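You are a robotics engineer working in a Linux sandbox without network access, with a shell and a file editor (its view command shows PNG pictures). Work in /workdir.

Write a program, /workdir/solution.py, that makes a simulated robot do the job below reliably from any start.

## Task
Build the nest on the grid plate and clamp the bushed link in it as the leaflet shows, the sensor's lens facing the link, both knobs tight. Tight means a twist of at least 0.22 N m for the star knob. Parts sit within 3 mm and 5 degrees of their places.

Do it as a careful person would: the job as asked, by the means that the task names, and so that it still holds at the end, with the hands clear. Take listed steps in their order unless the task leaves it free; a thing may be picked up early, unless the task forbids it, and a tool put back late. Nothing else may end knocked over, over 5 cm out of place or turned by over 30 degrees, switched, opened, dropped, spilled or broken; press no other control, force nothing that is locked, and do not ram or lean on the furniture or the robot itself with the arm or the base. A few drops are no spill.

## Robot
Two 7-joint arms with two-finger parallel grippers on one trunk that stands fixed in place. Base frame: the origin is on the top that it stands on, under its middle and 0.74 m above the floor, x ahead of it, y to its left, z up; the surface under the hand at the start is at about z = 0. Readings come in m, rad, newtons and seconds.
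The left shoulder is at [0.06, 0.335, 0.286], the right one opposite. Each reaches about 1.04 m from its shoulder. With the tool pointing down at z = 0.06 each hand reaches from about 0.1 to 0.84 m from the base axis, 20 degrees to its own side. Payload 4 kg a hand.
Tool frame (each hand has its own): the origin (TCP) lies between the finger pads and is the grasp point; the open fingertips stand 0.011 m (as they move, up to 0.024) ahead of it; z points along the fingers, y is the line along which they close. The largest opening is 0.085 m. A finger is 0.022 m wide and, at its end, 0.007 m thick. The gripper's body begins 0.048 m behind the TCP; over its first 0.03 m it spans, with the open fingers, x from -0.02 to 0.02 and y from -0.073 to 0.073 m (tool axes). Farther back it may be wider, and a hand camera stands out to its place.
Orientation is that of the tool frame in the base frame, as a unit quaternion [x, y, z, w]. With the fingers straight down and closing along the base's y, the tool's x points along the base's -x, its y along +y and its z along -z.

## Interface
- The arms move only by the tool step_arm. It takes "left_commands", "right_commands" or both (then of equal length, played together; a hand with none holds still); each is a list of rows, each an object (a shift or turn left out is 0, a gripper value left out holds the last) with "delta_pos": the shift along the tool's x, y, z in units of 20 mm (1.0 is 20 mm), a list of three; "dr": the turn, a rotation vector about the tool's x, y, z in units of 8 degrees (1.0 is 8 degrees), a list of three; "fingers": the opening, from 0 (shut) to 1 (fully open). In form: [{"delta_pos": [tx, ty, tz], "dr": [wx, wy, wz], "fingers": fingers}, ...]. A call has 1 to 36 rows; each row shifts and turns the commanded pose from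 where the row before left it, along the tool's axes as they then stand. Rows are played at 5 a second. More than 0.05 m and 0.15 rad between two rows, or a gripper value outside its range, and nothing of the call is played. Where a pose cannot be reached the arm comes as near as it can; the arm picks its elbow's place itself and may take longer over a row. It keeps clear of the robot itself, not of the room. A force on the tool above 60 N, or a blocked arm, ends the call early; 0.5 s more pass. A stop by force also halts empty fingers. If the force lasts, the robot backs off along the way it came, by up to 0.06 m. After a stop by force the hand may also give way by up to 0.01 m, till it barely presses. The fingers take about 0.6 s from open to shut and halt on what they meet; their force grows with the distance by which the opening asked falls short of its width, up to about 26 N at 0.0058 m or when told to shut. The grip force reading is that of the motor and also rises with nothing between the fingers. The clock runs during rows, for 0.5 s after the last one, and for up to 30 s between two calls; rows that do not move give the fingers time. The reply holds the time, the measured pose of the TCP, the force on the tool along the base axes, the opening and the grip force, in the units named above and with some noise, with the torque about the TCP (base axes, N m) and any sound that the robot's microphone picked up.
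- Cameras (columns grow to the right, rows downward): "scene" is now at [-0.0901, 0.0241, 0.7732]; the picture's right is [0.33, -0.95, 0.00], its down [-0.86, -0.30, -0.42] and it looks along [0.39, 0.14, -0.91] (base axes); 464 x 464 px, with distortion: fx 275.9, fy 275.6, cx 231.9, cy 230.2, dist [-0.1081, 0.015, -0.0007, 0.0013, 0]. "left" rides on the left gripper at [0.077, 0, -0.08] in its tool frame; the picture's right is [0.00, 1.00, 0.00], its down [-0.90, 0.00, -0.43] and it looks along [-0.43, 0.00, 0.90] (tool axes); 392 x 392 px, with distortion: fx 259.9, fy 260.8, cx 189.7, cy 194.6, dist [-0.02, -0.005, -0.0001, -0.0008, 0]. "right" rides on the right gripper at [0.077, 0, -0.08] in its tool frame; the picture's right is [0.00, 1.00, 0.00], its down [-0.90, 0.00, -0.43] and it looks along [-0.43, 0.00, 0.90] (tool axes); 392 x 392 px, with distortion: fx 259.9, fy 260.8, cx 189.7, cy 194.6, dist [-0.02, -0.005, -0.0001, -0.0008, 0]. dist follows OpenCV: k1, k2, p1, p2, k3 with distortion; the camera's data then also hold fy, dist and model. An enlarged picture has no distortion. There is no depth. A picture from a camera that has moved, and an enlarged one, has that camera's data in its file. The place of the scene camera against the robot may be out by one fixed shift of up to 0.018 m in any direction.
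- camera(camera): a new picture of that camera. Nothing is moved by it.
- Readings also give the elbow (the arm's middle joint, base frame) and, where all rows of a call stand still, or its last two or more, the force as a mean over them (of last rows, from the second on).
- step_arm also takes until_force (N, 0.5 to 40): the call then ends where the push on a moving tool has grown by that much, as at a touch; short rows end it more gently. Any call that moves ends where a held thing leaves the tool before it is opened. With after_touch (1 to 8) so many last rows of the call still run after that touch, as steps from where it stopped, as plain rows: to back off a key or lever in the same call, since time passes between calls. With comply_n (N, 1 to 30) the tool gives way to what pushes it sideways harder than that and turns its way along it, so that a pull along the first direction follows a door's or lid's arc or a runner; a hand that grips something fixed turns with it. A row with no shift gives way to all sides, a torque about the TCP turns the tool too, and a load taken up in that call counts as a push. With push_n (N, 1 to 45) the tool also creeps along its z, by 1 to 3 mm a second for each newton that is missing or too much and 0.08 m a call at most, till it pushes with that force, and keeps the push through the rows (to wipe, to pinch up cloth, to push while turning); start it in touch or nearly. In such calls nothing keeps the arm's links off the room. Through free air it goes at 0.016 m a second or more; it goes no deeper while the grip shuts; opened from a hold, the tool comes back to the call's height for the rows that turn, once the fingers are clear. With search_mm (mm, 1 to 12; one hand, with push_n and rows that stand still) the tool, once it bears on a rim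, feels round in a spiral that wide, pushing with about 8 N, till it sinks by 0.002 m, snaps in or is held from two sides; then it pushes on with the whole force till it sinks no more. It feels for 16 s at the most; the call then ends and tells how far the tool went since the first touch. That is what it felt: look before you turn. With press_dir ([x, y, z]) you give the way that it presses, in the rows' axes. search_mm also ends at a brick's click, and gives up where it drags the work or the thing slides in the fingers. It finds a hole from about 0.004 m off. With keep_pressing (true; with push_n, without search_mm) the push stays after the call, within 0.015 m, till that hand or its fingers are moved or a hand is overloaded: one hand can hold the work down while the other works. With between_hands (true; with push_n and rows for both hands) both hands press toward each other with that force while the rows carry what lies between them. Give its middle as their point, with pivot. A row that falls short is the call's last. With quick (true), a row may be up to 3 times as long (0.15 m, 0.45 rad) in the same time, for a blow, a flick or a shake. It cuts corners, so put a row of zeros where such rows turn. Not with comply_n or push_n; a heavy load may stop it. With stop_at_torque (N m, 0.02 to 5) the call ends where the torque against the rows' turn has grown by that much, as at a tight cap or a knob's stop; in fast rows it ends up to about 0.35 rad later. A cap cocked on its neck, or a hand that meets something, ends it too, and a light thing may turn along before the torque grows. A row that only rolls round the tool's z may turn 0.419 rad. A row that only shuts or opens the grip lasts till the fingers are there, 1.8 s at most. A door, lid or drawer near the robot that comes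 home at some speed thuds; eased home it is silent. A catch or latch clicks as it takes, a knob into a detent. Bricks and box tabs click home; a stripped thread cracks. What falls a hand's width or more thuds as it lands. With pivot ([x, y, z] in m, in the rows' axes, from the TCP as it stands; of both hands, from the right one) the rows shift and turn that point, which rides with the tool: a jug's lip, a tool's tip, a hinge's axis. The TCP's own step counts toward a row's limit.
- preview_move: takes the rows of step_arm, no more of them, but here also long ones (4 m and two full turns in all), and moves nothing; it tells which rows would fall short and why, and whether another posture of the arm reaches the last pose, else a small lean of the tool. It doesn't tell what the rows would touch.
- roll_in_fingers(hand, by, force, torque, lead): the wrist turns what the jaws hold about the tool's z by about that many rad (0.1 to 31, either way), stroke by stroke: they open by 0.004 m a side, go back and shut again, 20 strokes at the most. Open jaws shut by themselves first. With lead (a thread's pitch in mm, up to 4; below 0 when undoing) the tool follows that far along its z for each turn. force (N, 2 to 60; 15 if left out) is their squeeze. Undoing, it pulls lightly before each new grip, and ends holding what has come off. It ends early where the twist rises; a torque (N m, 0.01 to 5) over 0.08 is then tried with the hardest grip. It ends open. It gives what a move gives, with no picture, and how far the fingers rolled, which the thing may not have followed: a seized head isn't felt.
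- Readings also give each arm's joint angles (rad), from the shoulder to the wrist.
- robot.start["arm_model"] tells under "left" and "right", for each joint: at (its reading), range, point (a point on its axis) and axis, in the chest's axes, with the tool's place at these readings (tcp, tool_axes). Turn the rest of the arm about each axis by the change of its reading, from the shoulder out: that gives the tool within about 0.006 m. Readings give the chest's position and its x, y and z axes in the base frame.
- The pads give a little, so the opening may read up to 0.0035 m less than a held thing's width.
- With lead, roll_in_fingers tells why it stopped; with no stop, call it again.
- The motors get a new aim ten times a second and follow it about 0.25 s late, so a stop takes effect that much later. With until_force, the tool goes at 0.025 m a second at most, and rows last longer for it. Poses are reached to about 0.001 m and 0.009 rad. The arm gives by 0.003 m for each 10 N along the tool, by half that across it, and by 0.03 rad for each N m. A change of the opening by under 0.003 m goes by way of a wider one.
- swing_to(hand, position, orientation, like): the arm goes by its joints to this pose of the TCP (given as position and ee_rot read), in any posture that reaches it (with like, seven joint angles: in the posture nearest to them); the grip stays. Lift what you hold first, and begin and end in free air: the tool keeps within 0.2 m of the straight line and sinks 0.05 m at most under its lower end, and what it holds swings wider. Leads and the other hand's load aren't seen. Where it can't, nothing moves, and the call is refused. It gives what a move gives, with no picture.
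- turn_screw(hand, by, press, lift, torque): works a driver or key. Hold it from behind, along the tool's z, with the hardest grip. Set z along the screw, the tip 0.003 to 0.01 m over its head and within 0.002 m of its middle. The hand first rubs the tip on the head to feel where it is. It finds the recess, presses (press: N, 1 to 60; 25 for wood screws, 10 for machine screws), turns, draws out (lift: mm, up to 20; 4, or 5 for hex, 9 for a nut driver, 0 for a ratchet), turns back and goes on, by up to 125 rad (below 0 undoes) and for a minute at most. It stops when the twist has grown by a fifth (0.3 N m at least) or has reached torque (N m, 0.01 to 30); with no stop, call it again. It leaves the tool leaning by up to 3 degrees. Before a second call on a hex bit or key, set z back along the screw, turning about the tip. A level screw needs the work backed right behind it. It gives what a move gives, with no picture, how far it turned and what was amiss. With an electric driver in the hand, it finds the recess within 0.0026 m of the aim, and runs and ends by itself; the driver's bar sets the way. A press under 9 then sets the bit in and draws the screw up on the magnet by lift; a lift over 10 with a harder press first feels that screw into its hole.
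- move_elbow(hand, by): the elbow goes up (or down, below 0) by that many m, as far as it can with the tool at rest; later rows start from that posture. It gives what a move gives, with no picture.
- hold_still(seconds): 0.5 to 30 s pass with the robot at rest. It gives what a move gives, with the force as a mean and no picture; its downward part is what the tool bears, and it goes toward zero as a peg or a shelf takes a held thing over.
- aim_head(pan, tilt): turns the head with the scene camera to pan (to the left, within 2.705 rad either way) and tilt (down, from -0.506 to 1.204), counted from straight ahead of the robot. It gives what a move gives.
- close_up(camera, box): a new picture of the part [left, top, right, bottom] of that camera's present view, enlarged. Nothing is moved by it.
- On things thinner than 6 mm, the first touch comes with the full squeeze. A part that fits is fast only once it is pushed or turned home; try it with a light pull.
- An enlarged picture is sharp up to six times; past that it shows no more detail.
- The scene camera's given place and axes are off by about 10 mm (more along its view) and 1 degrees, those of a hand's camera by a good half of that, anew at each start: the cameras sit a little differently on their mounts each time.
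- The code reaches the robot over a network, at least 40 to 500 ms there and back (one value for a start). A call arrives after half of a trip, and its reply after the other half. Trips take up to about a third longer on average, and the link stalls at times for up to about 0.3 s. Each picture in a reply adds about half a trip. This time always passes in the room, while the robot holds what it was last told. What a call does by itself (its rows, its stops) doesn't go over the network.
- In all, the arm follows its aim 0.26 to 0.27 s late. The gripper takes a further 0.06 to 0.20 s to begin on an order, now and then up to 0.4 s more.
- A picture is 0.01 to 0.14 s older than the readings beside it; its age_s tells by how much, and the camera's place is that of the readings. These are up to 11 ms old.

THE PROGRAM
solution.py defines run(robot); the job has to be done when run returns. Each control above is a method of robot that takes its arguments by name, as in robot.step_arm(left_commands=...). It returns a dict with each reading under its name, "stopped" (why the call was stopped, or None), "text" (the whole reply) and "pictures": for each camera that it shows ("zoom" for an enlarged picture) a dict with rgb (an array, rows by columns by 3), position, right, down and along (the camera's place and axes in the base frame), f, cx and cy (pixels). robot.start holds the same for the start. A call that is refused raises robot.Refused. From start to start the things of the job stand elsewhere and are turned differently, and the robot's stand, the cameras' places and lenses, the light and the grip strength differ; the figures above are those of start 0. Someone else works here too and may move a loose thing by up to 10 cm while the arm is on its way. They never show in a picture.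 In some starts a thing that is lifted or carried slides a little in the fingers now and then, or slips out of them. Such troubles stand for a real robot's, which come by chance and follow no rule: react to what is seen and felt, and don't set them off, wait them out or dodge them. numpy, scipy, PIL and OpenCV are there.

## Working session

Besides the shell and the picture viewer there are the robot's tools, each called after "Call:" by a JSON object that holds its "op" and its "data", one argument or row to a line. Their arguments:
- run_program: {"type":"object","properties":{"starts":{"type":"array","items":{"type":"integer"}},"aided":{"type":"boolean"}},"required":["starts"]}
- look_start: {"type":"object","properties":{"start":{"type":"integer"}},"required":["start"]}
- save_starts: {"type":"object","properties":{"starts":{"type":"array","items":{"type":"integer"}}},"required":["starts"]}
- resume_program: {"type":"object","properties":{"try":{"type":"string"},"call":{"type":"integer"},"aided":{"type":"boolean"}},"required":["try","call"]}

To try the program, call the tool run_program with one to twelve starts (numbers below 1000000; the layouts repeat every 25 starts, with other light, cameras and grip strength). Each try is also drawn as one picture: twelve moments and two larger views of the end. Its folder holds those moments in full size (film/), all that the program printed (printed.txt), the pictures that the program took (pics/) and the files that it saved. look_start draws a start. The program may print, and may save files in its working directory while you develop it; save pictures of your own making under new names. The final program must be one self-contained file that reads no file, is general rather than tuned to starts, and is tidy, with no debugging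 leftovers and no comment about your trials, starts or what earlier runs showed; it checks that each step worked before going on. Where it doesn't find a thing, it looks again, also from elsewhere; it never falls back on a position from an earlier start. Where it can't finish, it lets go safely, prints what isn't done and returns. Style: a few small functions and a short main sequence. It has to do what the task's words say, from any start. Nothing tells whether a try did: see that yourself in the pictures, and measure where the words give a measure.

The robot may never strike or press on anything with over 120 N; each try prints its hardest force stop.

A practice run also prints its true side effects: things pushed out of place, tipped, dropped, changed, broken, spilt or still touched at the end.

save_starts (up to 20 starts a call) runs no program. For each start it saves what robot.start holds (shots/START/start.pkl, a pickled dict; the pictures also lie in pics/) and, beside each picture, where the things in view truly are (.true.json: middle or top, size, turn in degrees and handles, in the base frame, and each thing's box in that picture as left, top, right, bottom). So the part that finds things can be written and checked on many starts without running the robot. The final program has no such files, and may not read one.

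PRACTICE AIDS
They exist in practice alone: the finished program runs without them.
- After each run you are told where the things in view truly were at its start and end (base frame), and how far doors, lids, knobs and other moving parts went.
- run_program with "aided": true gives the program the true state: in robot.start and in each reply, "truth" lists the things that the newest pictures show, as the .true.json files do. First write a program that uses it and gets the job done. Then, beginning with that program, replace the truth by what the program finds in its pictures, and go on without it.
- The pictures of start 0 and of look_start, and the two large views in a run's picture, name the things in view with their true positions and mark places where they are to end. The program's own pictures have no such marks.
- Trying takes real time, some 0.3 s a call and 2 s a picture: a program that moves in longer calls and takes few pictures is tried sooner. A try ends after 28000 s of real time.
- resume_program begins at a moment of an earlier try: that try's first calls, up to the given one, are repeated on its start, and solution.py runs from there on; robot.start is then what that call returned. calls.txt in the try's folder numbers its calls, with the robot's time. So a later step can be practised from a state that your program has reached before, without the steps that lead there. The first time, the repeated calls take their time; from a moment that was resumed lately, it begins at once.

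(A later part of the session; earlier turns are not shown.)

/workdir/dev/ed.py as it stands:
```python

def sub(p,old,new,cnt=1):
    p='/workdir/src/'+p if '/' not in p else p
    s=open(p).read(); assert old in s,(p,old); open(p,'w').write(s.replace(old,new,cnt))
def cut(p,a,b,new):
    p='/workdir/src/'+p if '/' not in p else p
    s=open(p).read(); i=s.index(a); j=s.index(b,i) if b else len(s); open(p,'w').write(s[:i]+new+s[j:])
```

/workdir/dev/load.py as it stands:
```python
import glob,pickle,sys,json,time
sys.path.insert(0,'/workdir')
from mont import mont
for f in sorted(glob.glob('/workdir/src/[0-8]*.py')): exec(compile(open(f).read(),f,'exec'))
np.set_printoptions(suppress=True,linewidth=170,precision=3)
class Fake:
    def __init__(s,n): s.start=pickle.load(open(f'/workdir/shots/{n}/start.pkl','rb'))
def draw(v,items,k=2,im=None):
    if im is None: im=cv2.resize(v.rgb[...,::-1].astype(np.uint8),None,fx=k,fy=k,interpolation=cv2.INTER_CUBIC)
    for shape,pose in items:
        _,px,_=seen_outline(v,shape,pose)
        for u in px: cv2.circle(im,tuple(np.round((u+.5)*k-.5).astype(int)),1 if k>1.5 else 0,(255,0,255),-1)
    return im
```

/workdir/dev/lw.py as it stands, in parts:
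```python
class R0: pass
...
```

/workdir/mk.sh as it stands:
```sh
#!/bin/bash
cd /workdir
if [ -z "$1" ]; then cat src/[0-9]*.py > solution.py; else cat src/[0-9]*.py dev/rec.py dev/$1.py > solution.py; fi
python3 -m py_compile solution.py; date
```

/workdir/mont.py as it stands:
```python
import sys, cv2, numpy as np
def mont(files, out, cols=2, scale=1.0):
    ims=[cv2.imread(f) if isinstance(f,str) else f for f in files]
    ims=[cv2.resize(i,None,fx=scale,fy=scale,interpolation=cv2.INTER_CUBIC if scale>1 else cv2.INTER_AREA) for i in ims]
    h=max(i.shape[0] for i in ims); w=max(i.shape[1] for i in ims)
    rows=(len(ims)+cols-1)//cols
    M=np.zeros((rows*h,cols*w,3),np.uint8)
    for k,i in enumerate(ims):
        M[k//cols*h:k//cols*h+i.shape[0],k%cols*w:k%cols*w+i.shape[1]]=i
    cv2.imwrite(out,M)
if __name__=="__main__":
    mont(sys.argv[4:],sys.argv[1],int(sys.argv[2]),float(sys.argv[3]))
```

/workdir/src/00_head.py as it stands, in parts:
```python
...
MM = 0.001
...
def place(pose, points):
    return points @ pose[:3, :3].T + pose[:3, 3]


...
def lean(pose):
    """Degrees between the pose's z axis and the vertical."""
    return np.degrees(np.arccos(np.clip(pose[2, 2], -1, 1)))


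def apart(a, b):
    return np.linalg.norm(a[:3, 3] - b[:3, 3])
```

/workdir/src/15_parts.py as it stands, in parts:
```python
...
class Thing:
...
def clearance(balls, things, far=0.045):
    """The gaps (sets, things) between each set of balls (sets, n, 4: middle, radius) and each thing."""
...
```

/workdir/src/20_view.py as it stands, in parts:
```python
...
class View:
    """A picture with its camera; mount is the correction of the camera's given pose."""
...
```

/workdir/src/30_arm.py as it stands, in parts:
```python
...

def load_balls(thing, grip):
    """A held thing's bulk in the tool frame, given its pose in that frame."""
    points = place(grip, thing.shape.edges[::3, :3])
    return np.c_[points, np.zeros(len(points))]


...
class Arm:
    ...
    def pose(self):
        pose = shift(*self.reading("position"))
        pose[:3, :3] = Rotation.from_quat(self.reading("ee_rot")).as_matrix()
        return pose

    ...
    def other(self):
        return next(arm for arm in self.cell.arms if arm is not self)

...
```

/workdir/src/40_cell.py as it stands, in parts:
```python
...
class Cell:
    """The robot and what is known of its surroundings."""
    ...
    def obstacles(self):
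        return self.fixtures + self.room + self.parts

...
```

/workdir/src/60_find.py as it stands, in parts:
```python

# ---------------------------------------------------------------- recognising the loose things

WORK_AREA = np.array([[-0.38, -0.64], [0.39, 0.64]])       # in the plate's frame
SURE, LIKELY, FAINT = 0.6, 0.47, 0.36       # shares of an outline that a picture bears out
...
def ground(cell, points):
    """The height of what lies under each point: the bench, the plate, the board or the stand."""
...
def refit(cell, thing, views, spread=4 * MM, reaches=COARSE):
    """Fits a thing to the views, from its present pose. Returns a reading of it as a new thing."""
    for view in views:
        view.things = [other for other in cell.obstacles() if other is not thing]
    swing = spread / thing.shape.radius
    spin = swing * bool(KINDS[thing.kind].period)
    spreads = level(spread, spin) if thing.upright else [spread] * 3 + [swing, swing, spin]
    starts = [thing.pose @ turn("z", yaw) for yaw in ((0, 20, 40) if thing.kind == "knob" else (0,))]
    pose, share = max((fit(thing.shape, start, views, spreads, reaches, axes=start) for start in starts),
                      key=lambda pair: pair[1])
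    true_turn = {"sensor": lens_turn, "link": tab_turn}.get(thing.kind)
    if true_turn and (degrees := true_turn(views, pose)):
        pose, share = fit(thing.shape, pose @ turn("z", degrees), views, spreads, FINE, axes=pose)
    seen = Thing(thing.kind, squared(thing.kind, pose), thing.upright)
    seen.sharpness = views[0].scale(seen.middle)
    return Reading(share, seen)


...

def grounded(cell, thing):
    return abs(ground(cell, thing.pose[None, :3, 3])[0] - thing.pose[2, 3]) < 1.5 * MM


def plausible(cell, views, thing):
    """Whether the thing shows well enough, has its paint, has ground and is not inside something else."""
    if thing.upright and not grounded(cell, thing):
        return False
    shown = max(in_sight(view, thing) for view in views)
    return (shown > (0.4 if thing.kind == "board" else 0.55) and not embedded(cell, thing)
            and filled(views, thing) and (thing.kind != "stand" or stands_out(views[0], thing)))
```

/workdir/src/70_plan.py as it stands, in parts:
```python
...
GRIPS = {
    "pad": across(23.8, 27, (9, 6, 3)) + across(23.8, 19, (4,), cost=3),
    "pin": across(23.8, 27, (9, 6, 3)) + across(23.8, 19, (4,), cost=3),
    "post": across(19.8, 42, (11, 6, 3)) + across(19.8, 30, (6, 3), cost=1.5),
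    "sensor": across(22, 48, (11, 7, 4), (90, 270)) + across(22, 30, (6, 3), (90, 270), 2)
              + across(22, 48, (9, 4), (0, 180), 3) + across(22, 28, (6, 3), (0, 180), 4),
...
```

Call:
{"op": "run_program", "data": {
  "starts": [4,9,14,16,18,19]
}}

```text
start 4: the program ran to its end; ended at 1136 s after 435 calls; force stops 0; side effects: none; picture: runs/016_start4/film.png
truly, at the start (base frame, m): rest pad middle [0.56, 0.511, 0.019], turned -23.0 degrees; rest pad middle [0.404, 0.377, 0.019], turned -53.0 degrees; part sensor middle [0.388, 0.645, 0.03], turned 52.0 degrees; locating pin middle [0.463, 0.673, 0.03], turned 48.0 degrees; heel post middle [0.42, 0.272, 0.027], turned -62.0 degrees; heel post middle [0.198, 0.665, 0.027], turned -158.0 degrees; alloy link middle [0.112, -0.027, 0.017], turned -87.0 degrees; orange bush middle [0.057, 0.574, 0.018], turned 30.0 degrees; clamp strap middle [0.332, -0.101, 0.006], turned 145.0 degrees; thick washer middle [0.386, 0.532, 0.011], turned -73.0 degrees; clamp strap middle [0.394, -0.259, 0.006], turned 163.0 degrees; thick washer middle [0.404, 0.475, 0.011], turned -73.0 degrees; star knob middle [0.243, -0.203, 0.011], turned -163.0 degrees; star knob middle [0.505, -0.114, 0.011], turned -14.0 degrees; leaflet middle [0.57, 0.174, 0.133], turned -90.0 degrees; blue parts board middle [0.275, 0.495, 0.011], turned -90.0 degrees
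truly, at the end (base frame, m): part sensor middle [0.305, 0.3, 0.048], turned -90.0 degrees; alloy link middle [0.235, 0.201, 0.073], turned -90.0 degrees; orange bush middle [0.255, 0.201, 0.081], turned -60.0 degrees; clamp strap middle [0.306, 0.25, 0.078], turned -90.0 degrees; clamp strap middle [0.305, 0.149, 0.078], turned -90.0 degrees; thick washer middle [0.305, 0.15, 0.087], turned -89.0 degrees; star knob middle [0.305, 0.15, 0.101], turned -148.0 degrees; star knob middle [0.305, 0.25, 0.101], turned -2.0 degrees; blue parts board middle [0.275, 0.495, 0.011], turned -90.0 degrees; type block middle [0.285, -0.85, 0.01], turned -90.0 degrees; washer stand middle [0.396, 0.504, 0.006], turned -74.0 degrees
704 Another go at the knob: the knob needs another grip
706 Another go at the knob: the knob needs another grip
708 Another go at the knob: the knob needs another grip
709 Another go at the knob: the knob needs another grip
711 Another go at the knob: the knob needs another grip
1130 The nest is built and both knobs are tight.
t 1136.3 real 1757 calls 435

start 9: the program ran to its end; ended at 1258 s after 420 calls; force stops 0; side effects: none; picture: runs/016_start9/film.png
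truly, at the start (base frame, m): rest pad middle [0.361, 0.661, 0.019], turned 34.0 degrees; rest pad middle [0.182, 0.394, 0.019], turned 67.0 degrees; rest pad middle [0.225, 0.495, 0.019], turned -125.0 degrees; part sensor middle [0.448, 0.418, 0.03], turned 74.0 degrees; locating pin middle [0.245, 0.655, 0.03], turned 6.0 degrees; locating pin middle [0.583, 0.575, 0.03], turned 84.0 degrees; heel post middle [0.214, 0.298, 0.027], turned -137.0 degrees; heel post middle [0.161, 0.298, 0.027], turned -178.0 degrees; alloy link middle [0.249, -0.191, 0.017], turned -112.0 degrees; orange bush middle [0.457, 0.355, 0.018], turned -80.0 degrees; clamp strap middle [0.378, -0.06, 0.006], turned -14.0 degrees; thick washer middle [0.431, 0.543, 0.011], turned -77.0 degrees; clamp strap middle [0.536, -0.094, 0.006], turned -105.0 degrees; thick washer middle [0.444, 0.485, 0.011], turned -77.0 degrees; star knob middle [0.253, -0.028, 0.011], turned 71.0 degrees; star knob middle [0.459, 0.185, 0.011], turned -13.0 degrees
truly, at the end (base frame, m): part sensor middle [0.355, 0.3, 0.048], turned -90.0 degrees; locating pin middle [0.305, 0.1, 0.048], turned -66.0 degrees; alloy link middle [0.285, 0.199, 0.073], turned -90.0 degrees; orange bush middle [0.304, 0.199, 0.081], turned -124.0 degrees; clamp strap middle [0.355, 0.249, 0.078], turned 90.0 degrees; thick washer middle [0.355, 0.15, 0.087], turned -93.0 degrees; clamp strap middle [0.354, 0.149, 0.078], turned -90.0 degrees; star knob middle [0.355, 0.25, 0.101], turned 25.0 degrees; star knob middle [0.355, 0.15, 0.101], turned -76.0 degrees; blue parts board middle [0.325, 0.495, 0.011], turned -90.0 degrees; type block middle [0.335, -0.85, 0.01], turned -90.0 degrees; washer stand middle [0.438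, 0.514, 0.006], turned -77.0 degrees
791 Another go at the knob: the knob needs another grip
795 Another go at the knob: the knob needs another grip
1246 The nest is built and both knobs are tight.
t 1258.0 real 1750 calls 420

start 14: the program ran to its end; ended at 1346 s after 457 calls; force stops 0; side effects: none; picture: runs/016_start14/film.png
truly, at the start (base frame, m): rest pad middle [0.469, 0.283, 0.019], turned 28.0 degrees; rest pad middle [0.35, 0.666, 0.019], turned 168.0 degrees; rest pad middle [0.511, 0.599, 0.019], turned -51.0 degrees; part sensor middle [0.425, 0.38, 0.03], turned 16.0 degrees; locating pin middle [0.145, 0.34, 0.03], turned 160.0 degrees; locating pin middle [0.273, 0.649, 0.03], turned -94.0 degrees; heel post middle [0.21, 0.69, 0.027], turned -100.0 degrees; heel post middle [0.651, 0.509, 0.027], turned 166.0 degrees; alloy link middle [0.218, -0.061, 0.017], turned 96.0 degrees; orange bush middle [0.182, 0.143, 0.018], turned -68.0 degrees; clamp strap middle [0.39, -0.036, 0.006], turned -154.0 degrees; thick washer middle [0.423, 0.545, 0.011], turned -86.0 degrees; clamp strap middle [0.561, -0.067, 0.006], turned -42.0 degrees; thick washer middle [0.427, 0.485, 0.011], turned -86.0 degrees; star knob middle [0.335, -0.216, 0.011], turned 61.0 degrees; star knob middle [0.418, -0.198, 0.011], turned -164.0 degrees
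truly, at the end (base frame, m): part sensor middle [0.355, 0.3, 0.048], turned -90.0 degrees; alloy link middle [0.285, 0.2, 0.073], turned -90.0 degrees; orange bush middle [0.304, 0.2, 0.081], turned -98.0 degrees; clamp strap middle [0.356, 0.249, 0.078], turned -90.0 degrees; thick washer middle [0.355, 0.15, 0.087], turned -103.0 degrees; clamp strap middle [0.354, 0.151, 0.078], turned 90.0 degrees; star knob middle [0.355, 0.15, 0.101], turned 33.0 degrees; star knob middle [0.355, 0.25, 0.101], turned -144.0 degrees; blue parts board middle [0.325, 0.495, 0.011], turned -90.0 degrees; type block middle [0.335, -0.85, 0.01], turned -90.0 degrees; washer stand middle [0.425, 0.515, 0.006], turned -86.0 degrees
1338 The nest is built and both knobs are tight.
t 1345.5 real 1873 calls 457

start 16: the program ran to its end; ended at 1378 s after 456 calls; force stops 0; side effects: none; picture: runs/016_start16/film.png
truly, at the start (base frame, m): rest pad middle [0.434, 0.336, 0.019], turned 137.0 degrees; rest pad middle [0.152, 0.289, 0.019], turned -130.0 degrees; part sensor middle [0.085, 0.227, 0.03], turned 147.0 degrees; locating pin middle [0.53, 0.663, 0.03], turned 122.0 degrees; heel post middle [0.408, 0.457, 0.027], turned 55.0 degrees; alloy link middle [0.172, -0.088, 0.017], turned -110.0 degrees; orange bush middle [0.595, 0.569, 0.018], turned 76.0 degrees; clamp strap middle [0.311, -0.04, 0.006], turned -25.0 degrees; thick washer middle [0.405, 0.608, 0.011], turned -113.0 degrees; clamp strap middle [0.5, -0.023, 0.006], turned -112.0 degrees; thick washer middle [0.381, 0.553, 0.011], turned -113.0 degrees; star knob middle [0.428, -0.21, 0.011], turned 94.0 degrees; star knob middle [0.533, -0.146, 0.011], turned 134.0 degrees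; leaflet middle [0.575, 0.289, 0.133], turned -90.0 degrees; washer stand middle [0.393, 0.58, 0.006], turned -113.0 degrees; blue parts board middle [0.275, 0.545, 0.011], turned -90.0 degrees
truly, at the end (base frame, m): part sensor middle [0.304, 0.35, 0.048], turned -90.0 degrees; alloy link middle [0.234, 0.25, 0.073], turned -90.0 degrees; orange bush middle [0.254, 0.25, 0.081], turned -74.0 degrees; clamp strap middle [0.304, 0.201, 0.078], turned -90.0 degrees; clamp strap middle [0.304, 0.301, 0.078], turned -90.0 degrees; thick washer middle [0.304, 0.201, 0.087], turned -113.0 degrees; star knob middle [0.305, 0.3, 0.101], turned 107.0 degrees; star knob middle [0.305, 0.2, 0.101], turned 168.0 degrees; figure seven punch middle [0.259, -0.72, 0.03], turned -90.0 degrees; figure eight punch middle [0.259, -0.76, 0.03], turned -90.0 degrees; blue parts board middle [0.275, 0.545, 0.011], turned -90.0 degrees; figure one punch middle [0.311, -0.72, 0.03], turned -90.0 degrees; type block middle [0.285, -0.8, 0.01], turned -90.0 degrees; washer stand middle [0.393, 0.58, 0.006], turned -113.0 degrees
924 Another go at the knob: the knob needs another grip
927 Another go at the knob: the knob needs another grip
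930 Another go at the knob: the knob needs another grip
1157 Another go at the knob: the knob needs another grip
1369 The nest is built and both knobs are tight.
t 1378.0 real 2047 calls 456

start 18: the program ran to its end; ended at 1157 s after 415 calls; force stops 0; side effects: none; picture: runs/016_start18/film.png
truly, at the start (base frame, m): rest pad middle [0.173, 0.302, 0.019], turned 58.0 degrees; rest pad middle [0.258, 0.638, 0.019], turned 130.0 degrees; rest pad middle [0.379, 0.382, 0.019], turned 58.0 degrees; part sensor middle [0.537, 0.392, 0.03], turned -88.0 degrees; locating pin middle [0.447, 0.382, 0.03], turned -104.0 degrees; locating pin middle [0.127, 0.274, 0.03], turned -114.0 degrees; heel post middle [0.346, 0.504, 0.027], turned 150.0 degrees; heel post middle [0.366, 0.579, 0.027], turned -120.0 degrees; alloy link middle [0.218, -0.143, 0.017], turned 84.0 degrees; orange bush middle [0.462, 0.485, 0.018], turned -110.0 degrees; clamp strap middle [0.365, -0.107, 0.006], turned 37.0 degrees; thick washer middle [0.387, 0.494, 0.011], turned -88.0 degrees; clamp strap middle [0.436, -0.248, 0.006], turned -22.0 degrees; thick washer middle [0.388, 0.434, 0.011], turned -88.0 degrees; star knob middle [0.537, -0.134, 0.011], turned -73.0 degrees; star knob middle [0.275, -0.306, 0.011], turned 163.0 degrees
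truly, at the end (base frame, m): part sensor middle [0.305, 0.25, 0.048], turned -90.0 degrees; alloy link middle [0.235, 0.149, 0.073], turned -90.0 degrees; orange bush middle [0.255, 0.15, 0.081], turned -154.0 degrees; clamp strap middle [0.306, 0.2, 0.078], turned 90.0 degrees; clamp strap middle [0.305, 0.1, 0.078], turned 90.0 degrees; thick washer middle [0.305, 0.101, 0.087], turned -179.0 degrees; star knob middle [0.305, 0.1, 0.101], turned -71.0 degrees; star knob middle [0.305, 0.2, 0.101], turned -165.0 degrees; blue parts board middle [0.275, 0.445, 0.011], turned -90.0 degrees; washer stand middle [0.388, 0.464, 0.006], turned -88.0 degrees
726 Another go at the knob: the knob needs another grip
1149 The nest is built and both knobs are tight.
t 1156.9 real 1739 calls 415

start 19: the program ran to its end; ended at 1700 s after 610 calls; force stops 0; side effects: none; picture: runs/016_start19/film.png
truly, at the start (base frame, m): rest pad middle [0.304, 0.356, 0.019], turned 21.0 degrees; rest pad middle [0.198, 0.252, 0.019], turned -107.0 degrees; rest pad middle [0.564, 0.588, 0.019], turned -129.0 degrees; part sensor middle [0.572, 0.417, 0.03], turned -73.0 degrees; locating pin middle [0.521, 0.419, 0.03], turned 173.0 degrees; locating pin middle [0.163, 0.169, 0.03], turned -36.0 degrees; alloy link middle [0.225, -0.058, 0.017], turned -72.0 degrees; orange bush middle [0.443, 0.657, 0.018], turned -49.0 degrees; clamp strap middle [0.376, -0.112, 0.006], turned 161.0 degrees; thick washer middle [0.467, 0.445, 0.011], turned -89.0 degrees; clamp strap middle [0.472, 0.014, 0.006], turned 25.0 degrees; thick washer middle [0.468, 0.385, 0.011], turned -89.0 degrees; star knob middle [0.545, -0.225, 0.011], turned -65.0 degrees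; star knob middle [0.494, -0.084, 0.011], turned -3.0 degrees; leaflet middle [0.626, 0.161, 0.133], turned -90.0 degrees; blue parts board middle [0.325, 0.495, 0.011], turned -90.0 degrees
truly, at the end (base frame, m): part sensor middle [0.354, 0.3, 0.048], turned -91.0 degrees; locating pin middle [0.305, 0.3, 0.048], turned -12.0 degrees; locating pin middle [0.305, 0.1, 0.048], turned -13.0 degrees; alloy link middle [0.286, 0.2, 0.073], turned -90.0 degrees; orange bush middle [0.305, 0.201, 0.081], turned 178.0 degrees; clamp strap middle [0.355, 0.151, 0.078], turned 89.0 degrees; thick washer middle [0.355, 0.15, 0.087], turned -157.0 degrees; clamp strap middle [0.356, 0.25, 0.078], turned 90.0 degrees; star knob middle [0.355, 0.15, 0.101], turned -63.0 degrees; star knob middle [0.355, 0.25, 0.101], turned 94.0 degrees; blue parts board middle [0.325, 0.495, 0.011], turned -90.0 degrees; figure one punch middle [0.361, -0.77, 0.03], turned -90.0 degrees; figure two punch middle [0.361, -0.81, 0.03], turned -90.0 degrees; type block middle [0.335, -0.85, 0.01], turned -90.0 degrees
376 Another go at the pin: the pin slipped out of the fingers
443 Another go at the post: the post slipped out of the fingers
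624 The post is no longer where it was.
624 Another go at the post: the post is not where it was
991 Another go at the bush: the bush slipped out of the fingers
1234 Another go at the knob: the knob needs another grip
1690 The nest is built and both knobs are tight.
t 1700.2 real 2536 calls 610
```

```bash
cd /workdir; sed -i 's/for yaw in ((0, 20, 40) if thing.kind == "knob"/for yaw in ((0, -20, 20) if thing.kind == "knob"/' src/60_find.py; show(){ awk -v a=$2 -v b=$3 '$2>=a && $2<=b' runs/$1/debug.txt | cut -c1-200; }; show 016_start19 360 720 | grep -v "swing_to\|suspects\|study .* \[\] "| head -170
```

```text
  588   364  70   travel left [0.519 0.421 0.092] off 0.2 dt 8.4 
  588   364  70 > sight  left pin[520.6 419.   30. ] l0 h0
  591   364  72     refit 0.65 pin[521.2 418.7  30. ] l0 h0 d [ 0.1 -0.1  0. ] dh 0.0
  592   366  72       #178 step_arm {} [518.9 421.   72.4] F [0.1, 0.1, 0.8] open 33.7 None
  594   369  72       #179 step_arm {'until_force': 5} [519.  420.8  42.6] F [0.4, -0.6, -0.2] open 33.7 None
  595   370  72       #180 step_arm {} [519.5 420.   42.5] F [-0.2, -0.1, 0.1] open 23.7 None
  598   372  72       #181 step_arm {} [519.8 420.8  93.2] F [-0.4, 0.4, -0.7] open 23.7 None
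  598   372  72 > see_grip left
  599   372  73     inhand 0.80 [-0.8 -0.2 -0.8] [-0.2 -0.2  0.1]
  600   372  73     inhand 0.81 [-0.6 -0.2 -1.1] [-0.2 -0.6  0. ]
  600   372  73 < see_grip True
  600   372  73 > bring left 
  605   376  73 NOTE Another go at the pin: the pin slipped out of the fingers
  605   376  73 > search 
  607   378  73   travel left [0.481 0.415 0.221] off 0.9 dt 1.8 dq 0.04
  612   379  75 study left [pin[514.2 411.8  30. ] l0 h0] []
  612   379  75 > next_plan  pin  1
  620   379  75 < next_plan plan pin[514.2 411.8  30. ] l0 h0 left cost 4.4 hold 1.3 slant 10 w24 open 34
  620   379  75 > take  plan pin[514.2 411.8  30. ] l0 h0 left cost 4.4 hold 1.3 slant 10 w24 open 34
  626   389  75       #189 step_arm {} [482.1 415.  221.4] F [0.6, 0.0, 0.8] open 34.2 None
  628   391  75   travel left [0.512 0.414 0.095] off 0.7 dt 2.1 
  628   391  75 > sight  left pin[514.2 411.8  30. ] l0 h0
  631   391  77     refit 0.68 pin[514.3 411.3  30. ] l0 h0 d [ 0.1 -0.5  0. ] dh 0.0
  632   393  77       #193 step_arm {} [511.3 414.4  74.7] F [-0.5, 0.2, -0.7] open 34.2 None
  634   396  77       #194 step_arm {'until_force': 5} [512.4 413.4  44.6] F [0.3, -0.7, -0.6] open 34.2 None
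  636   397  77       #195 step_arm {} [512.5 413.5  44.7] F [0.4, -0.3, 0.4] open 23.6 None
  638   399  77       #196 step_arm {} [511.2 413.7  95.5] F [-1.3, 0.1, -1.1] open 23.6 None
  638   399  77 > see_grip left
  639   399  78     inhand 0.83 [-0.2 -0.1 -0.7] [-0.   0.1  0. ]
  639   399  78     inhand 0.87 [ 0.3 -0.1 -1.4] [-0.  -0.6  0. ]
  639   399  78 < see_grip False
  639   399  78 > bring left 
  650   406  78   travel left [0.307 0.302 0.103] off 1.2 dt 7.4 
  650   406  78 > see_grip left
  651   406  79     inhand 0.81 [ 0.9 -0.1  0.8] [-0.1 -0.2  0. ]
  651   406  79     inhand 0.84 [ 0.9 -0.1  0.9] [-0.1 -0.9  0. ]
  651   406  79 < see_grip True
  660   412  79   travel left [0.306 0.298 0.104] off 0.7 dt 6.0 
  660   412  79 > see_grip left
  661   412  80     inhand 0.81 [0.1 0.  0.2] [ 0.  -0.4 -0. ]
  661   412  80     inhand 0.82 [0.  0.  0.2] [-0.  -0.4 -0. ]
  661   412  80 < see_grip False
  661   412  80 < bring [, True]
  661   412  80 > press_home left 
  663   414  80       #205 step_arm {} [306.2 298.7  82.8] F [0.4, -0.7, -1.8] open 23.6 None
  666   417  80       #206 step_arm {'until_force': 6} [306.5 298.7  65. ] F [1.0, -0.6, 0.7] open 23.6 stopped in row 11 (left hand): the force on the tool changed by as much as was asked; the comman
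  666   417  80 < press_home True
  666   417  80 > settle  left 
  670   420  81 > misfit  pin[305.6 300.6  49.4] l0 h165  []
  670   420  81     refit 0.85 pin[305.3 300.6  49.2] l0 h165 d [0.4 0.2 0.1] dh 0.0
  670   420  81 NOTE A pin is in its place.
  670   420  81 > next_plan  post  0
  672   420  81 < next_plan plan post[156.1 462.5  27. ] l0 h0 left cost 2.0 hold 0.2 slant 20 w20 open 30
  672   420  81 > take  plan post[156.1 462.5  27. ] l0 h0 left cost 2.0 hold 0.2 slant 20 w20 open 30
  675   423  81       #210 step_arm {} [305.6 299.1 114.9] F [-0.4, 0.5, -0.4] open 29.5 None
  682   431  81   travel left [0.158 0.467 0.105] off 0.4 dt 7.5 
  682   431  81 > sight  left post[156.1 462.5  27. ] l0 h0
  684   431  83     refit 0.76 post[156.3 462.2  27. ] l0 h0 d [ 0.2 -0.3  0. ] dh 0.0
  685   433  83       #217 step_arm {} [158.  466.3  85. ] F [-0.3, -0.2, 0.0] open 29.5 None
  688   435  83       #218 step_arm {'until_force': 5} [158.8 466.6  54.8] F [0.8, 0.3, -0.1] open 29.5 None
  689   436  83       #219 step_arm {} [158.7 466.7  54.7] F [-0.9, 1.5, 0.3] open 19.6 None
  692   438  83       #220 step_arm {} [158.3 466.3 105.8] F [0.2, -0.7, -0.8] open 19.6 None
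  692   438  83 > see_grip left
  693   438  84     inhand 0.81 [-0.3 -0.1 -0.5] [-0.5 -0.5  0.7]
  693   438  84     inhand 0.83 [-0.1 -0.1 -0.9] [-0.8 -1.   0.3]
  693   438  84 < see_grip False
  693   438  84 > bring left 
  699   443  84 NOTE Another go at the post: the post slipped out of the fingers
  699   443  84 > search 
  701   444  84   travel left [0.35  0.408 0.221] off 0.3 dt 1.7 dq 0.02
  720   446  88 > inspect  post[267.3 349.1  27. ] l29 h-64
  722   457  88   travel left [0.276 0.369 0.205] off 0.6 dt 10.9 dq 0.06
  728   463  89   travel left [0.262 0.282 0.194] off 0.4 dt 6.4 dq 0.41
  736   463  90   inspected []
  823   476 109 > inspect  post[ 81.6 -14.   26.7] l18 h47
  834   522 109   travel left [ 0.113 -0.018  0.145] off 0.6 dt 45.8 dq 0.01
  839   527 110   travel left [ 0.063 -0.078  0.193] off 0.3 dt 4.4 dq 0.04
  847   527 111   inspected []
  847   527 111 > inspect  post[247.5  60.5  27.2] l19 h12
  854   536 111   travel left [0.248 0.06  0.149] off 0.9 dt 8.8 dq 0.01
  861   542 112   travel left [0.27  0.083 0.145] off 0.4 dt 6.4 dq 0.04
  870   542 113   inspected []
  870   542 113 > inspect  post[522.5   9.8  24.9] l39 h10
  877   553 113   travel left [0.523 0.01  0.147] off 0.5 dt 11.1 dq 0.02
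  884   560 114   travel left [ 0.494 -0.004  0.143] off 0.6 dt 7.1 dq 0.04
  892   560 115   inspected []
  904   574 115   travel left [0.226 0.553 0.254] off 0.5 dt 13.8 dq 0.14
  907   574 117 study left [post[141.2 546.8  27. ] l0 h0] []
  907   574 117 > inspect  post[410.3  60.1  23.7] l33 h-2
  907   574 117   inspected []
  907   574 117 > inspect  post[397.8  59.6  27.7] l11 h13
  907   574 117   inspected []
  907   574 117 > inspect  post[232.8 333.7  23.5] l33 h42
  907   574 117   inspected []
  907   574 117 > inspect  post[302.6 348.3  20. ] l64 h-90
  907   574 117   inspected []
  907   574 117 > next_plan  post  1
  910   574 117 < next_plan plan post[141.2 546.8  27. ] l0 h0 left cost 2.5 hold 0.1 slant 10 w20 open 30
  910   574 117 > take  plan post[141.2 546.8  27. ] l0 h0 left cost 2.5 hold 0.1 slant 10 w20 open 30
  914   579 117       #274 step_arm {} [225.7 553.5 253.6] F [0.1, 0.9, -0.3] open 29.9 None
  918   584 117   travel left [0.142 0.549 0.105] off 1.0 dt 5.5 
  918   584 117 > sight  left post[141.2 546.8  27. ] l0 h0
  921   584 119     refit 0.77 post[141.  545.2  27. ] l0 h0 d [-0.2 -1.5  0. ] dh 0.0
  923   586 119       #278 step_arm {} [141.9 547.9  86.4] F [-0.2, -0.6, 0.0] open 29.9 None
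  925   589 119       #279 step_arm {'until_force': 5} [141.8 548.   55. ] F [0.8, -0.7, 0.3] open 29.9 None
  927   590 119       #280 step_arm {} [141.9 548.   56. ] F [0.5, 0.0, -0.2] open 19.6 None
  929   592 119       #281 step_arm {} [141.5 547.7 105.3] F [0.9, 0.2, -1.7] open 19.6 None
  929   592 119 > see_grip left
  931   592 120     inhand 0.75 [ 0.2 -0.1 -0.3] [-0.2  0.2  0.2]
  931   592 120     inhand 0.86 [ 0.8 -0.1 -1.1] [-0.6 -0.3  0.1]
  931   592 120 < see_grip False
  931   592 120 > bring left 
  945   601 120   travel left [0.407 0.148 0.114] off 0.5 dt 8.9 
  945   601 120 > see_grip left
  946   601 121     inhand 0.80 [ 0.2 -0.1 -0.3] [-0.3  0.3  0.2]
  946   601 121     inhand 0.82 [ 0.4 -0.1 -0.5] [-0.4  1.   0.1]
  946   601 121 < see_grip False
  946   601 121 < bring [, True]
  946   601 121 > press_home left 
  948   602 121       #288 step_arm {} [406.5 148.   93.7] F [0.6, 0.0, -1.0] open 19.6 None
  954   606 121       #289 step_arm {'until_force': 6} [407.  148.7  74.2] F [0.7, -0.6, -1.1] open 19.6 None
  954   606 121 < press_home True
  954   606 121 > settle  left 
  958   609 122 > misfit  post[404.9 150.8  45.2] l0 h-120  []
  958   609 122     refit 0.83 post[405.3 150.5  46. ] l0 h-120 d [ 0.6  0.2 -0.2] dh 0.0
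  958   609 122 NOTE A post is in its place.
  958   609 122 > next_plan  post  0
  965   609 122 < next_plan plan post[542.5  29.1  39.1] l165 h112 left cost 43.6 hold 5.6 slant 35 w20 open 30
  965   609 122 > take  plan post[542.5  29.1  39.1] l165 h112 left cost 43.6 hold 5.6 slant 35 w20 open 30
  978   624 122   travel left [0.526 0.029 0.101] off 0.6 dt 15.0 
  978   624 122 > sight  left post[542.5  29.1  39.1] l165 h112
  981   624 124     refit 0.26 post[542.3  29.   38.9] l165 h112 d [-0.2 -0.2 -0.2] dh 0.1
  981   624 124 NOTE The post is no longer where it was.
  981   624 124 NOTE Another go at the post: the post is not where it was
  981   624 124 > search 
  985   629 124   travel left [0.522 0.007 0.221] off 0.6 dt 5.2 dq 0.01
  998   630 127 > inspect  post[489.6 -34.5  26.5] l4 h-0
 1000   637 127   travel left [ 0.49  -0.035  0.148] off 0.9 dt 6.4 dq 0.01
 1008   647 128   travel left [ 0.514 -0.014  0.144] off 0.3 dt 10.6 dq 0.01
 1016   647 129   inspected []
 1016   647 129 > inspect  post[423.1  52.8  26. ] l30 h37
 1023   656 129   travel left [0.423 0.053 0.148] off 1.0 dt 9.0 dq 0.01
 1030   663 130   travel left [0.4   0.031 0.144] off 0.4 dt 6.8 dq 0.06
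 1036   663 131   inspected []
 1119   678 147 > inspect  post[247.8  60.5  27.1] l19 h11
```

```bash
cd /workdir; export OMP_NUM_THREADS=1; grep -n "inspected \[post\|inspect  post" runs/016_start19/debug.txt | head -20; grep -h "inspected \[[a-z]" runs/01[0256]_start*/debug.txt | cut -c1-120
```

```text
27:  330   108  46 > inspect  post[522.4   9.9  25.1] l39 h9
30:  364   194  48   inspected [post[542.5  29.1  39.1] l165 h112]
35:  383   209  50 > inspect  post[ 78.3 -20.   26.2] l8 h-27
37:  383   209  50 > inspect  post[398.1  59.3  27.9] l12 h8
39:  383   209  50 > inspect  post[239.4  59.2  28.6] l1 h-0
41:  383   209  50 > inspect  post[522.7   6.4  25.2] l35 h13
277:  720   446  88 > inspect  post[267.3 349.1  27. ] l29 h-64
291:  823   476 109 > inspect  post[ 81.6 -14.   26.7] l18 h47
295:  847   527 111 > inspect  post[247.5  60.5  27.2] l19 h12
299:  870   542 113 > inspect  post[522.5   9.8  24.9] l39 h10
307:  907   574 117 > inspect  post[410.3  60.1  23.7] l33 h-2
309:  907   574 117 > inspect  post[397.8  59.6  27.7] l11 h13
311:  907   574 117 > inspect  post[232.8 333.7  23.5] l33 h42
313:  907   574 117 > inspect  post[302.6 348.3  20. ] l64 h-90
364:  998   630 127 > inspect  post[489.6 -34.5  26.5] l4 h-0
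368: 1016   647 129 > inspect  post[423.1  52.8  26. ] l30 h37
382: 1119   678 147 > inspect  post[247.8  60.5  27.1] l19 h11
386: 1145   730 149 > inspect  post[522.    9.   25.7] l39 h13
410: 1260   810 163 > inspect  post[184.7 580.6  11.2] l86 h-150
413: 1276   828 165   inspected [post[185.1 579.2  10.3] l90 h26]
 1027   588  96   inspected [sensor[101.2 135.3  29.9] l0 h2]
  311   119  43   inspected [sensor[422.8 154.7  29.9] l0 h177]
  481   182  60   inspected [post[209.1 678.   27. ] l0 h0]
  544   213  66   inspected [pin[354.5 652.9  11.7] l90 h93]
  804   380  89   inspected [post[426.2 529.   12.9] l90 h-2]
  912   448 103   inspected [pad[608.8 467.3  11.8] l90 h-166]
 1039   544 113   inspected [pad[475.6 686.7  11.7] l90 h-31]
 1529   874 154   inspected [sensor[114.1 269.1  29.9] l0 h7]
 1943  1140 179   inspected [sensor[111.9 268.8  29.9] l0 h7]
  407   153  46   inspected [sensor[273.  317.9  16.2] l82 h68]
  452   189  48   inspected [pin[423.3 483.5  10.7] l91 h-5]
  804   423  80   inspected [pin[422.8 484.4  11.3] l91 h-5]
  923   497  92   inspected [pin[449.9 634.9  11.5] l91 h-81]
 1210   679 112   inspected [sensor[ 432.8 -202.9   11.1] l90 h-86]
  356   138  45   inspected [sensor[324.5 363.6  22.7] l58 h27]
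  956   538 100   inspected [sensor[204.4 696.6  10.9] l90 h78]
 2223   232  51   inspected [pin[216.3 433.7  11.8] l91 h-176]
 2276   268  58   inspected [pad[205.3 529.7  19. ] l0 h0]
 2934   722 104   inspected [pin[  66.6 -443.6   11.1] l81 h-51]
 3063   792 110   inspected [pin[  69.2 -431.1   11.3] l91 h114]
 3184   863 117   inspected [pin[  79.7 -410.8   11.1] l91 h95]
 3290   936 123   inspected [pin[  44.  -452.4    8.5] l93 h-180]
  376   194  51   inspected [pin[216.2 433.8  11.6] l91 h-176]
  448   243  60   inspected [post[158.8 538.2  27. ] l0 h0]
  767   453  85   inspected [pin[374.9 -41.2  11.2] l91 h63]
 1050   688 102   inspected [strap[ 95.  -36.6   6. ] l0 h141]
  351   209  42   inspected [pad[246.2 318.8  14.3] l58 h95]
 1067   724  97   inspected [bush[334.5 577.1  16.6] l81 h146]
  448   245  71   inspected [washer[451.4 593.8  10.6] l2 h36]
  513   284  82   inspected [pin[426.7 593.3  16.7] l70 h-178]
  519   329  64   inspected [pin[332.3 582.   12.1] l91 h2]
  684   438  74   inspected [pin[475.5 535.1  12.2] l91 h-89]
  893   525  95   inspected [post[426.4 529.   13.1] l90 h178]
  479   270  58   inspected [post[210.4 690.2  26.4] l0 h0]
  562   315  65   inspected [pad[191.8 422.8  19.4] l1 h-150]
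  364   194  48   inspected [post[542.5  29.1  39.1] l165 h112]
 1276   828 165   inspected [post[185.1 579.2  10.3] l90 h26]
```

```bash
cd /workdir; export OMP_NUM_THREADS=1; sed -n 18,45p runs/016_start19/debug.txt | cut -c1-330; cat > dev/t25.py <<'E'
exec(open('/workdir/dev/load.py').read()); exec(open('/workdir/dev/lw.py').read())
d=pickle.load(open('/workdir/runs/016_start19/log.pkl','rb')); L=d['log']
ph=[Thing(k,p,u) for k,p,pl,u in L[49]['things'] if k=='post' and not u][0]
ims=[]
for i in (46,47,123,32):
    v=View(L[i]['pic']); v.pose=L[i]['pose']; ims.append(cv2.resize(draw(v,[(ph.shape,ph.pose)]),(500,500)))
ims.append(cv2.resize(d['start']['pictures']['scene']['rgb'][...,::-1],(500,500)))
mont(ims,'/workdir/v/a.png',3)
E
python3 dev/t25.py
```

```text
  172   108  30 study scene [] ['link', 'strap', 'knob', 'pin', 'pad', 'post']
  190   108  31 study scene [pad[304.  356.5  19. ] l0 h0] ['link', 'strap', 'knob', 'pin', 'pad', 'post']
  203   108  33 study scene [pad[198.1 252.3  19. ] l0 h0, pin[163.5 169.7  30. ] l0 h0] ['link', 'strap', 'knob', 'post']
  217   108  36 study scene [strap[471.7  14.2   6. ] l0 h25, strap[ 375.6 -112.3    6. ] l0 h161, knob[493.9 -83.7  11. ] l0 h27] ['link', 'knob', 'post']
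  233   108  37 study scene [link[225.4 -57.5  17. ] l0 h-72] ['knob', 'post']
  242   108  39 study scene [knob[ 544.8 -224.9   11. ] l0 h24] ['post']
  245   108  39 study scene [] ['post']
  245   108  39 > suspects   [, , , , , , , ]
  330   108  46 < suspects [0.63 post[522.4   9.9  25.1] l39 h9, 0.58 post[ 78.3 -20.   26.2] l8 h-27, 0.58 post[398.1  59.3  27.9] l12 h8, 0.48 post[239.4  59.2  28.6] l1 h-0, 0.47 post[522.7   6.4  25.2] l35 h13, 0.43 post[475.9 -54.4  26.9] l24 h-15, 0.38 post[209.1 231.9  24.9] l38 h-59]
  330   108  46 > inspect  post[522.4   9.9  25.1] l39 h9
  343   185  46   travel left [0.522 0.01  0.147] off 0.8 dt 77.3 dq 0.02
  350   194  47   travel left [ 0.52  -0.022  0.143] off 0.6 dt 8.5 dq 0.03
  364   194  48   inspected [post[542.5  29.1  39.1] l165 h112]
  379   209  48   travel left [0.197 0.525 0.254] off 0.7 dt 15.0 dq 0.05
  383   209  50 study left [post[156.1 462.5  27. ] l0 h0] []
  383   209  50 > suspects  left []
  383   209  50 < suspects []
  383   209  50 > inspect  post[ 78.3 -20.   26.2] l8 h-27
  383   209  50   inspected []
  383   209  50 > inspect  post[398.1  59.3  27.9] l12 h8
  383   209  50   inspected []
  383   209  50 > inspect  post[239.4  59.2  28.6] l1 h-0
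  383   209  50   inspected []
  383   209  50 > inspect  post[522.7   6.4  25.2] l35 h13
  383   209  50   inspected []
  383   209  50 > next_plan  pad  0
  384   209  50 < next_plan plan pad[563.8 587.7  19. ] l0 h0 left cost 1.2 hold 0.0 slant 0 w24 open 34
  384   209  50 > take  plan pad[563.8 587.7  19. ] l0 h0 left cost 1.2 hold 0.0 slant 0 w24 open 34
```

View /workdir/v/a.png

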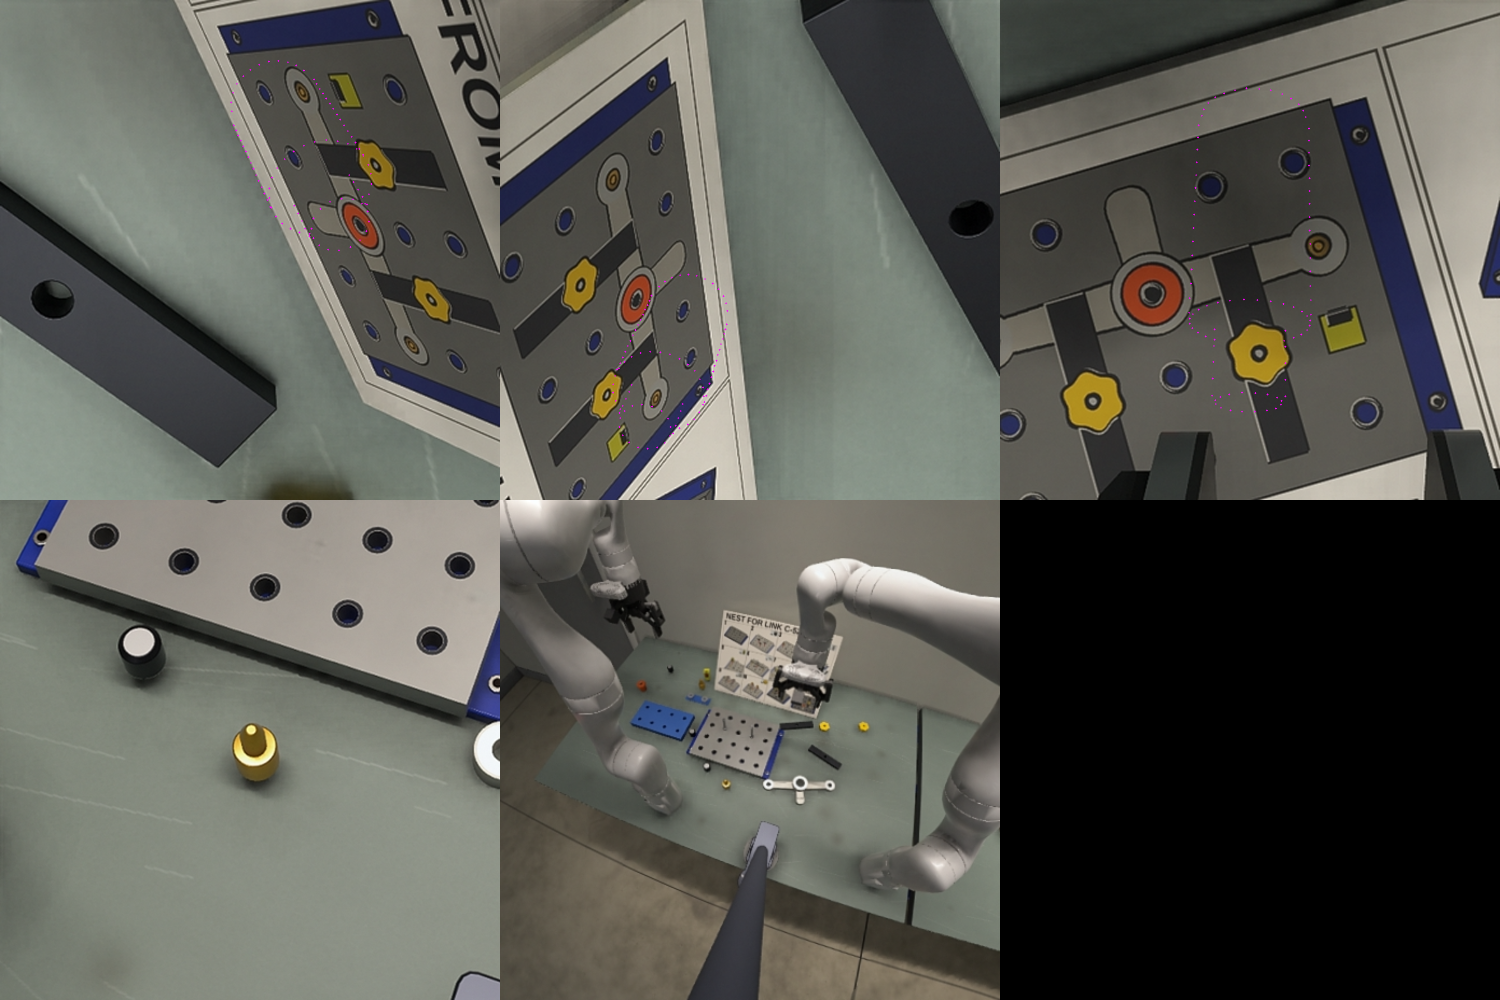

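```bash
cd /workdir; export OMP_NUM_THREADS=1; cat > /tmp/e.py <<'E'
exec(open('/workdir/dev/ed.py').read())
cut('60_find.py','def grounded','    shown = max(','''def grounded(cell, thing):
    """Whether an upright thing stands on the ground, or any other one touches something."""
    if thing.upright:
        return abs(ground(cell, thing.pose[None, :3, 3])[0] - thing.pose[2, 3]) < 1.5 * MM
    supports = [other for other in cell.obstacles() if other is not thing and other.kind != "leaflet"]
    return clearance(outline_balls(thing, thing.pose)[None], supports).min() < 5 * MM


def plausible(cell, views, thing):
    """Whether the thing shows well enough, has its paint, has ground and is not inside something else."""
    if (thing.upright or len(views) > 1) and not grounded(cell, thing):
        return False
''')
cut('30_arm.py','def load_balls','\n\n# ------','''def outline_balls(thing, pose):
    """A thing's bulk in that pose, as points on its edges."""
    points = place(pose, thing.shape.edges[::3, :3])
    return np.c_[points, np.zeros(len(points))]
''')
sub('30_arm.py','load_balls(','outline_balls(')
E
python3 /tmp/e.py; cat > dev/t26.py <<'E'
exec(open('/workdir/dev/load.py').read()); exec(open('/workdir/dev/lw.py').read())
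for run in sorted(glob.glob('/workdir/runs/01[056]_start*')):
    run=run.split('/')[-1]
    d=pickle.load(open(f'/workdir/runs/{run}/log.pkl','rb')); r=R0(); r.start=d['start']; cell=Cell(r); seen=[]
    for e in d['log']:
        th=[Thing(k,p,u) for k,p,pl,u in e['things']]
        for t,(k,p,pl,u) in zip(th,e['things']):
            if k in GRIPS and not u and not pl and e['tag']!='misfit' and not any(apart(p,q)<.005 for q in seen):
                seen.append(p); print(run,k,'l%.0f'%lean(p),np.round(t.middle*1000),'%.1f'%(1000*clearance(outline_balls(t,p)[None],[o for o in th if o is not t and o.kind!='leaflet']).min()))
E
python3 dev/t26.py | grep -v " l0 "; ./mk.sh x6
```

```text
010_start3 pin l90 [355. 653.  12.] 0.1
010_start3 knob l1 [355. 148. 103.] -1.7
010_start6 post l90 [426. 529.  13.] 3.3
010_start6 pad l90 [609. 467.  12.] 0.4
010_start6 pad l90 [476. 687.  12.] 0.2
010_start7 sensor l82 [273. 318.  16.] -1.6
010_start7 pin l91 [423. 484.  11.] -0.7
010_start7 pin l91 [450. 635.  11.] -0.1
010_start7 sensor l90 [ 433. -203.   11.] -0.9
010_start7 knob l1 [305.  99. 103.] -1.4
010_start8 sensor l58 [324. 364.  23.] -0.4
010_start8 sensor l90 [204. 697.  11.] -1.1
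010_start8 sensor l2 [354. 300.  48.] -14.4
015_start10 pin l91 [216. 434.  12.] 0.1
015_start10 pin l91 [375. -41.  11.] -0.3
015_start15 pad l58 [246. 319.  14.] -0.4
015_start15 bush l81 [335. 577.  17.] 0.5
015_start17 washer l2 [451. 594.  11.] -0.5
015_start17 pin l70 [427. 593.  17.] 0.1
015_start5 pin l91 [332. 582.  12.] 0.5
015_start5 pin l91 [476. 535.  12.] 0.6
015_start6 post l90 [426. 529.  13.] 2.6
016_start14 knob l1 [354. 250. 103.] -1.3
016_start16 pad l1 [192. 423.  19.] 0.8
016_start19 post l165 [542.  29.  39.] 10.6
016_start19 post l90 [185. 579.  10.] 0.8
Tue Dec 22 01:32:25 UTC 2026
```

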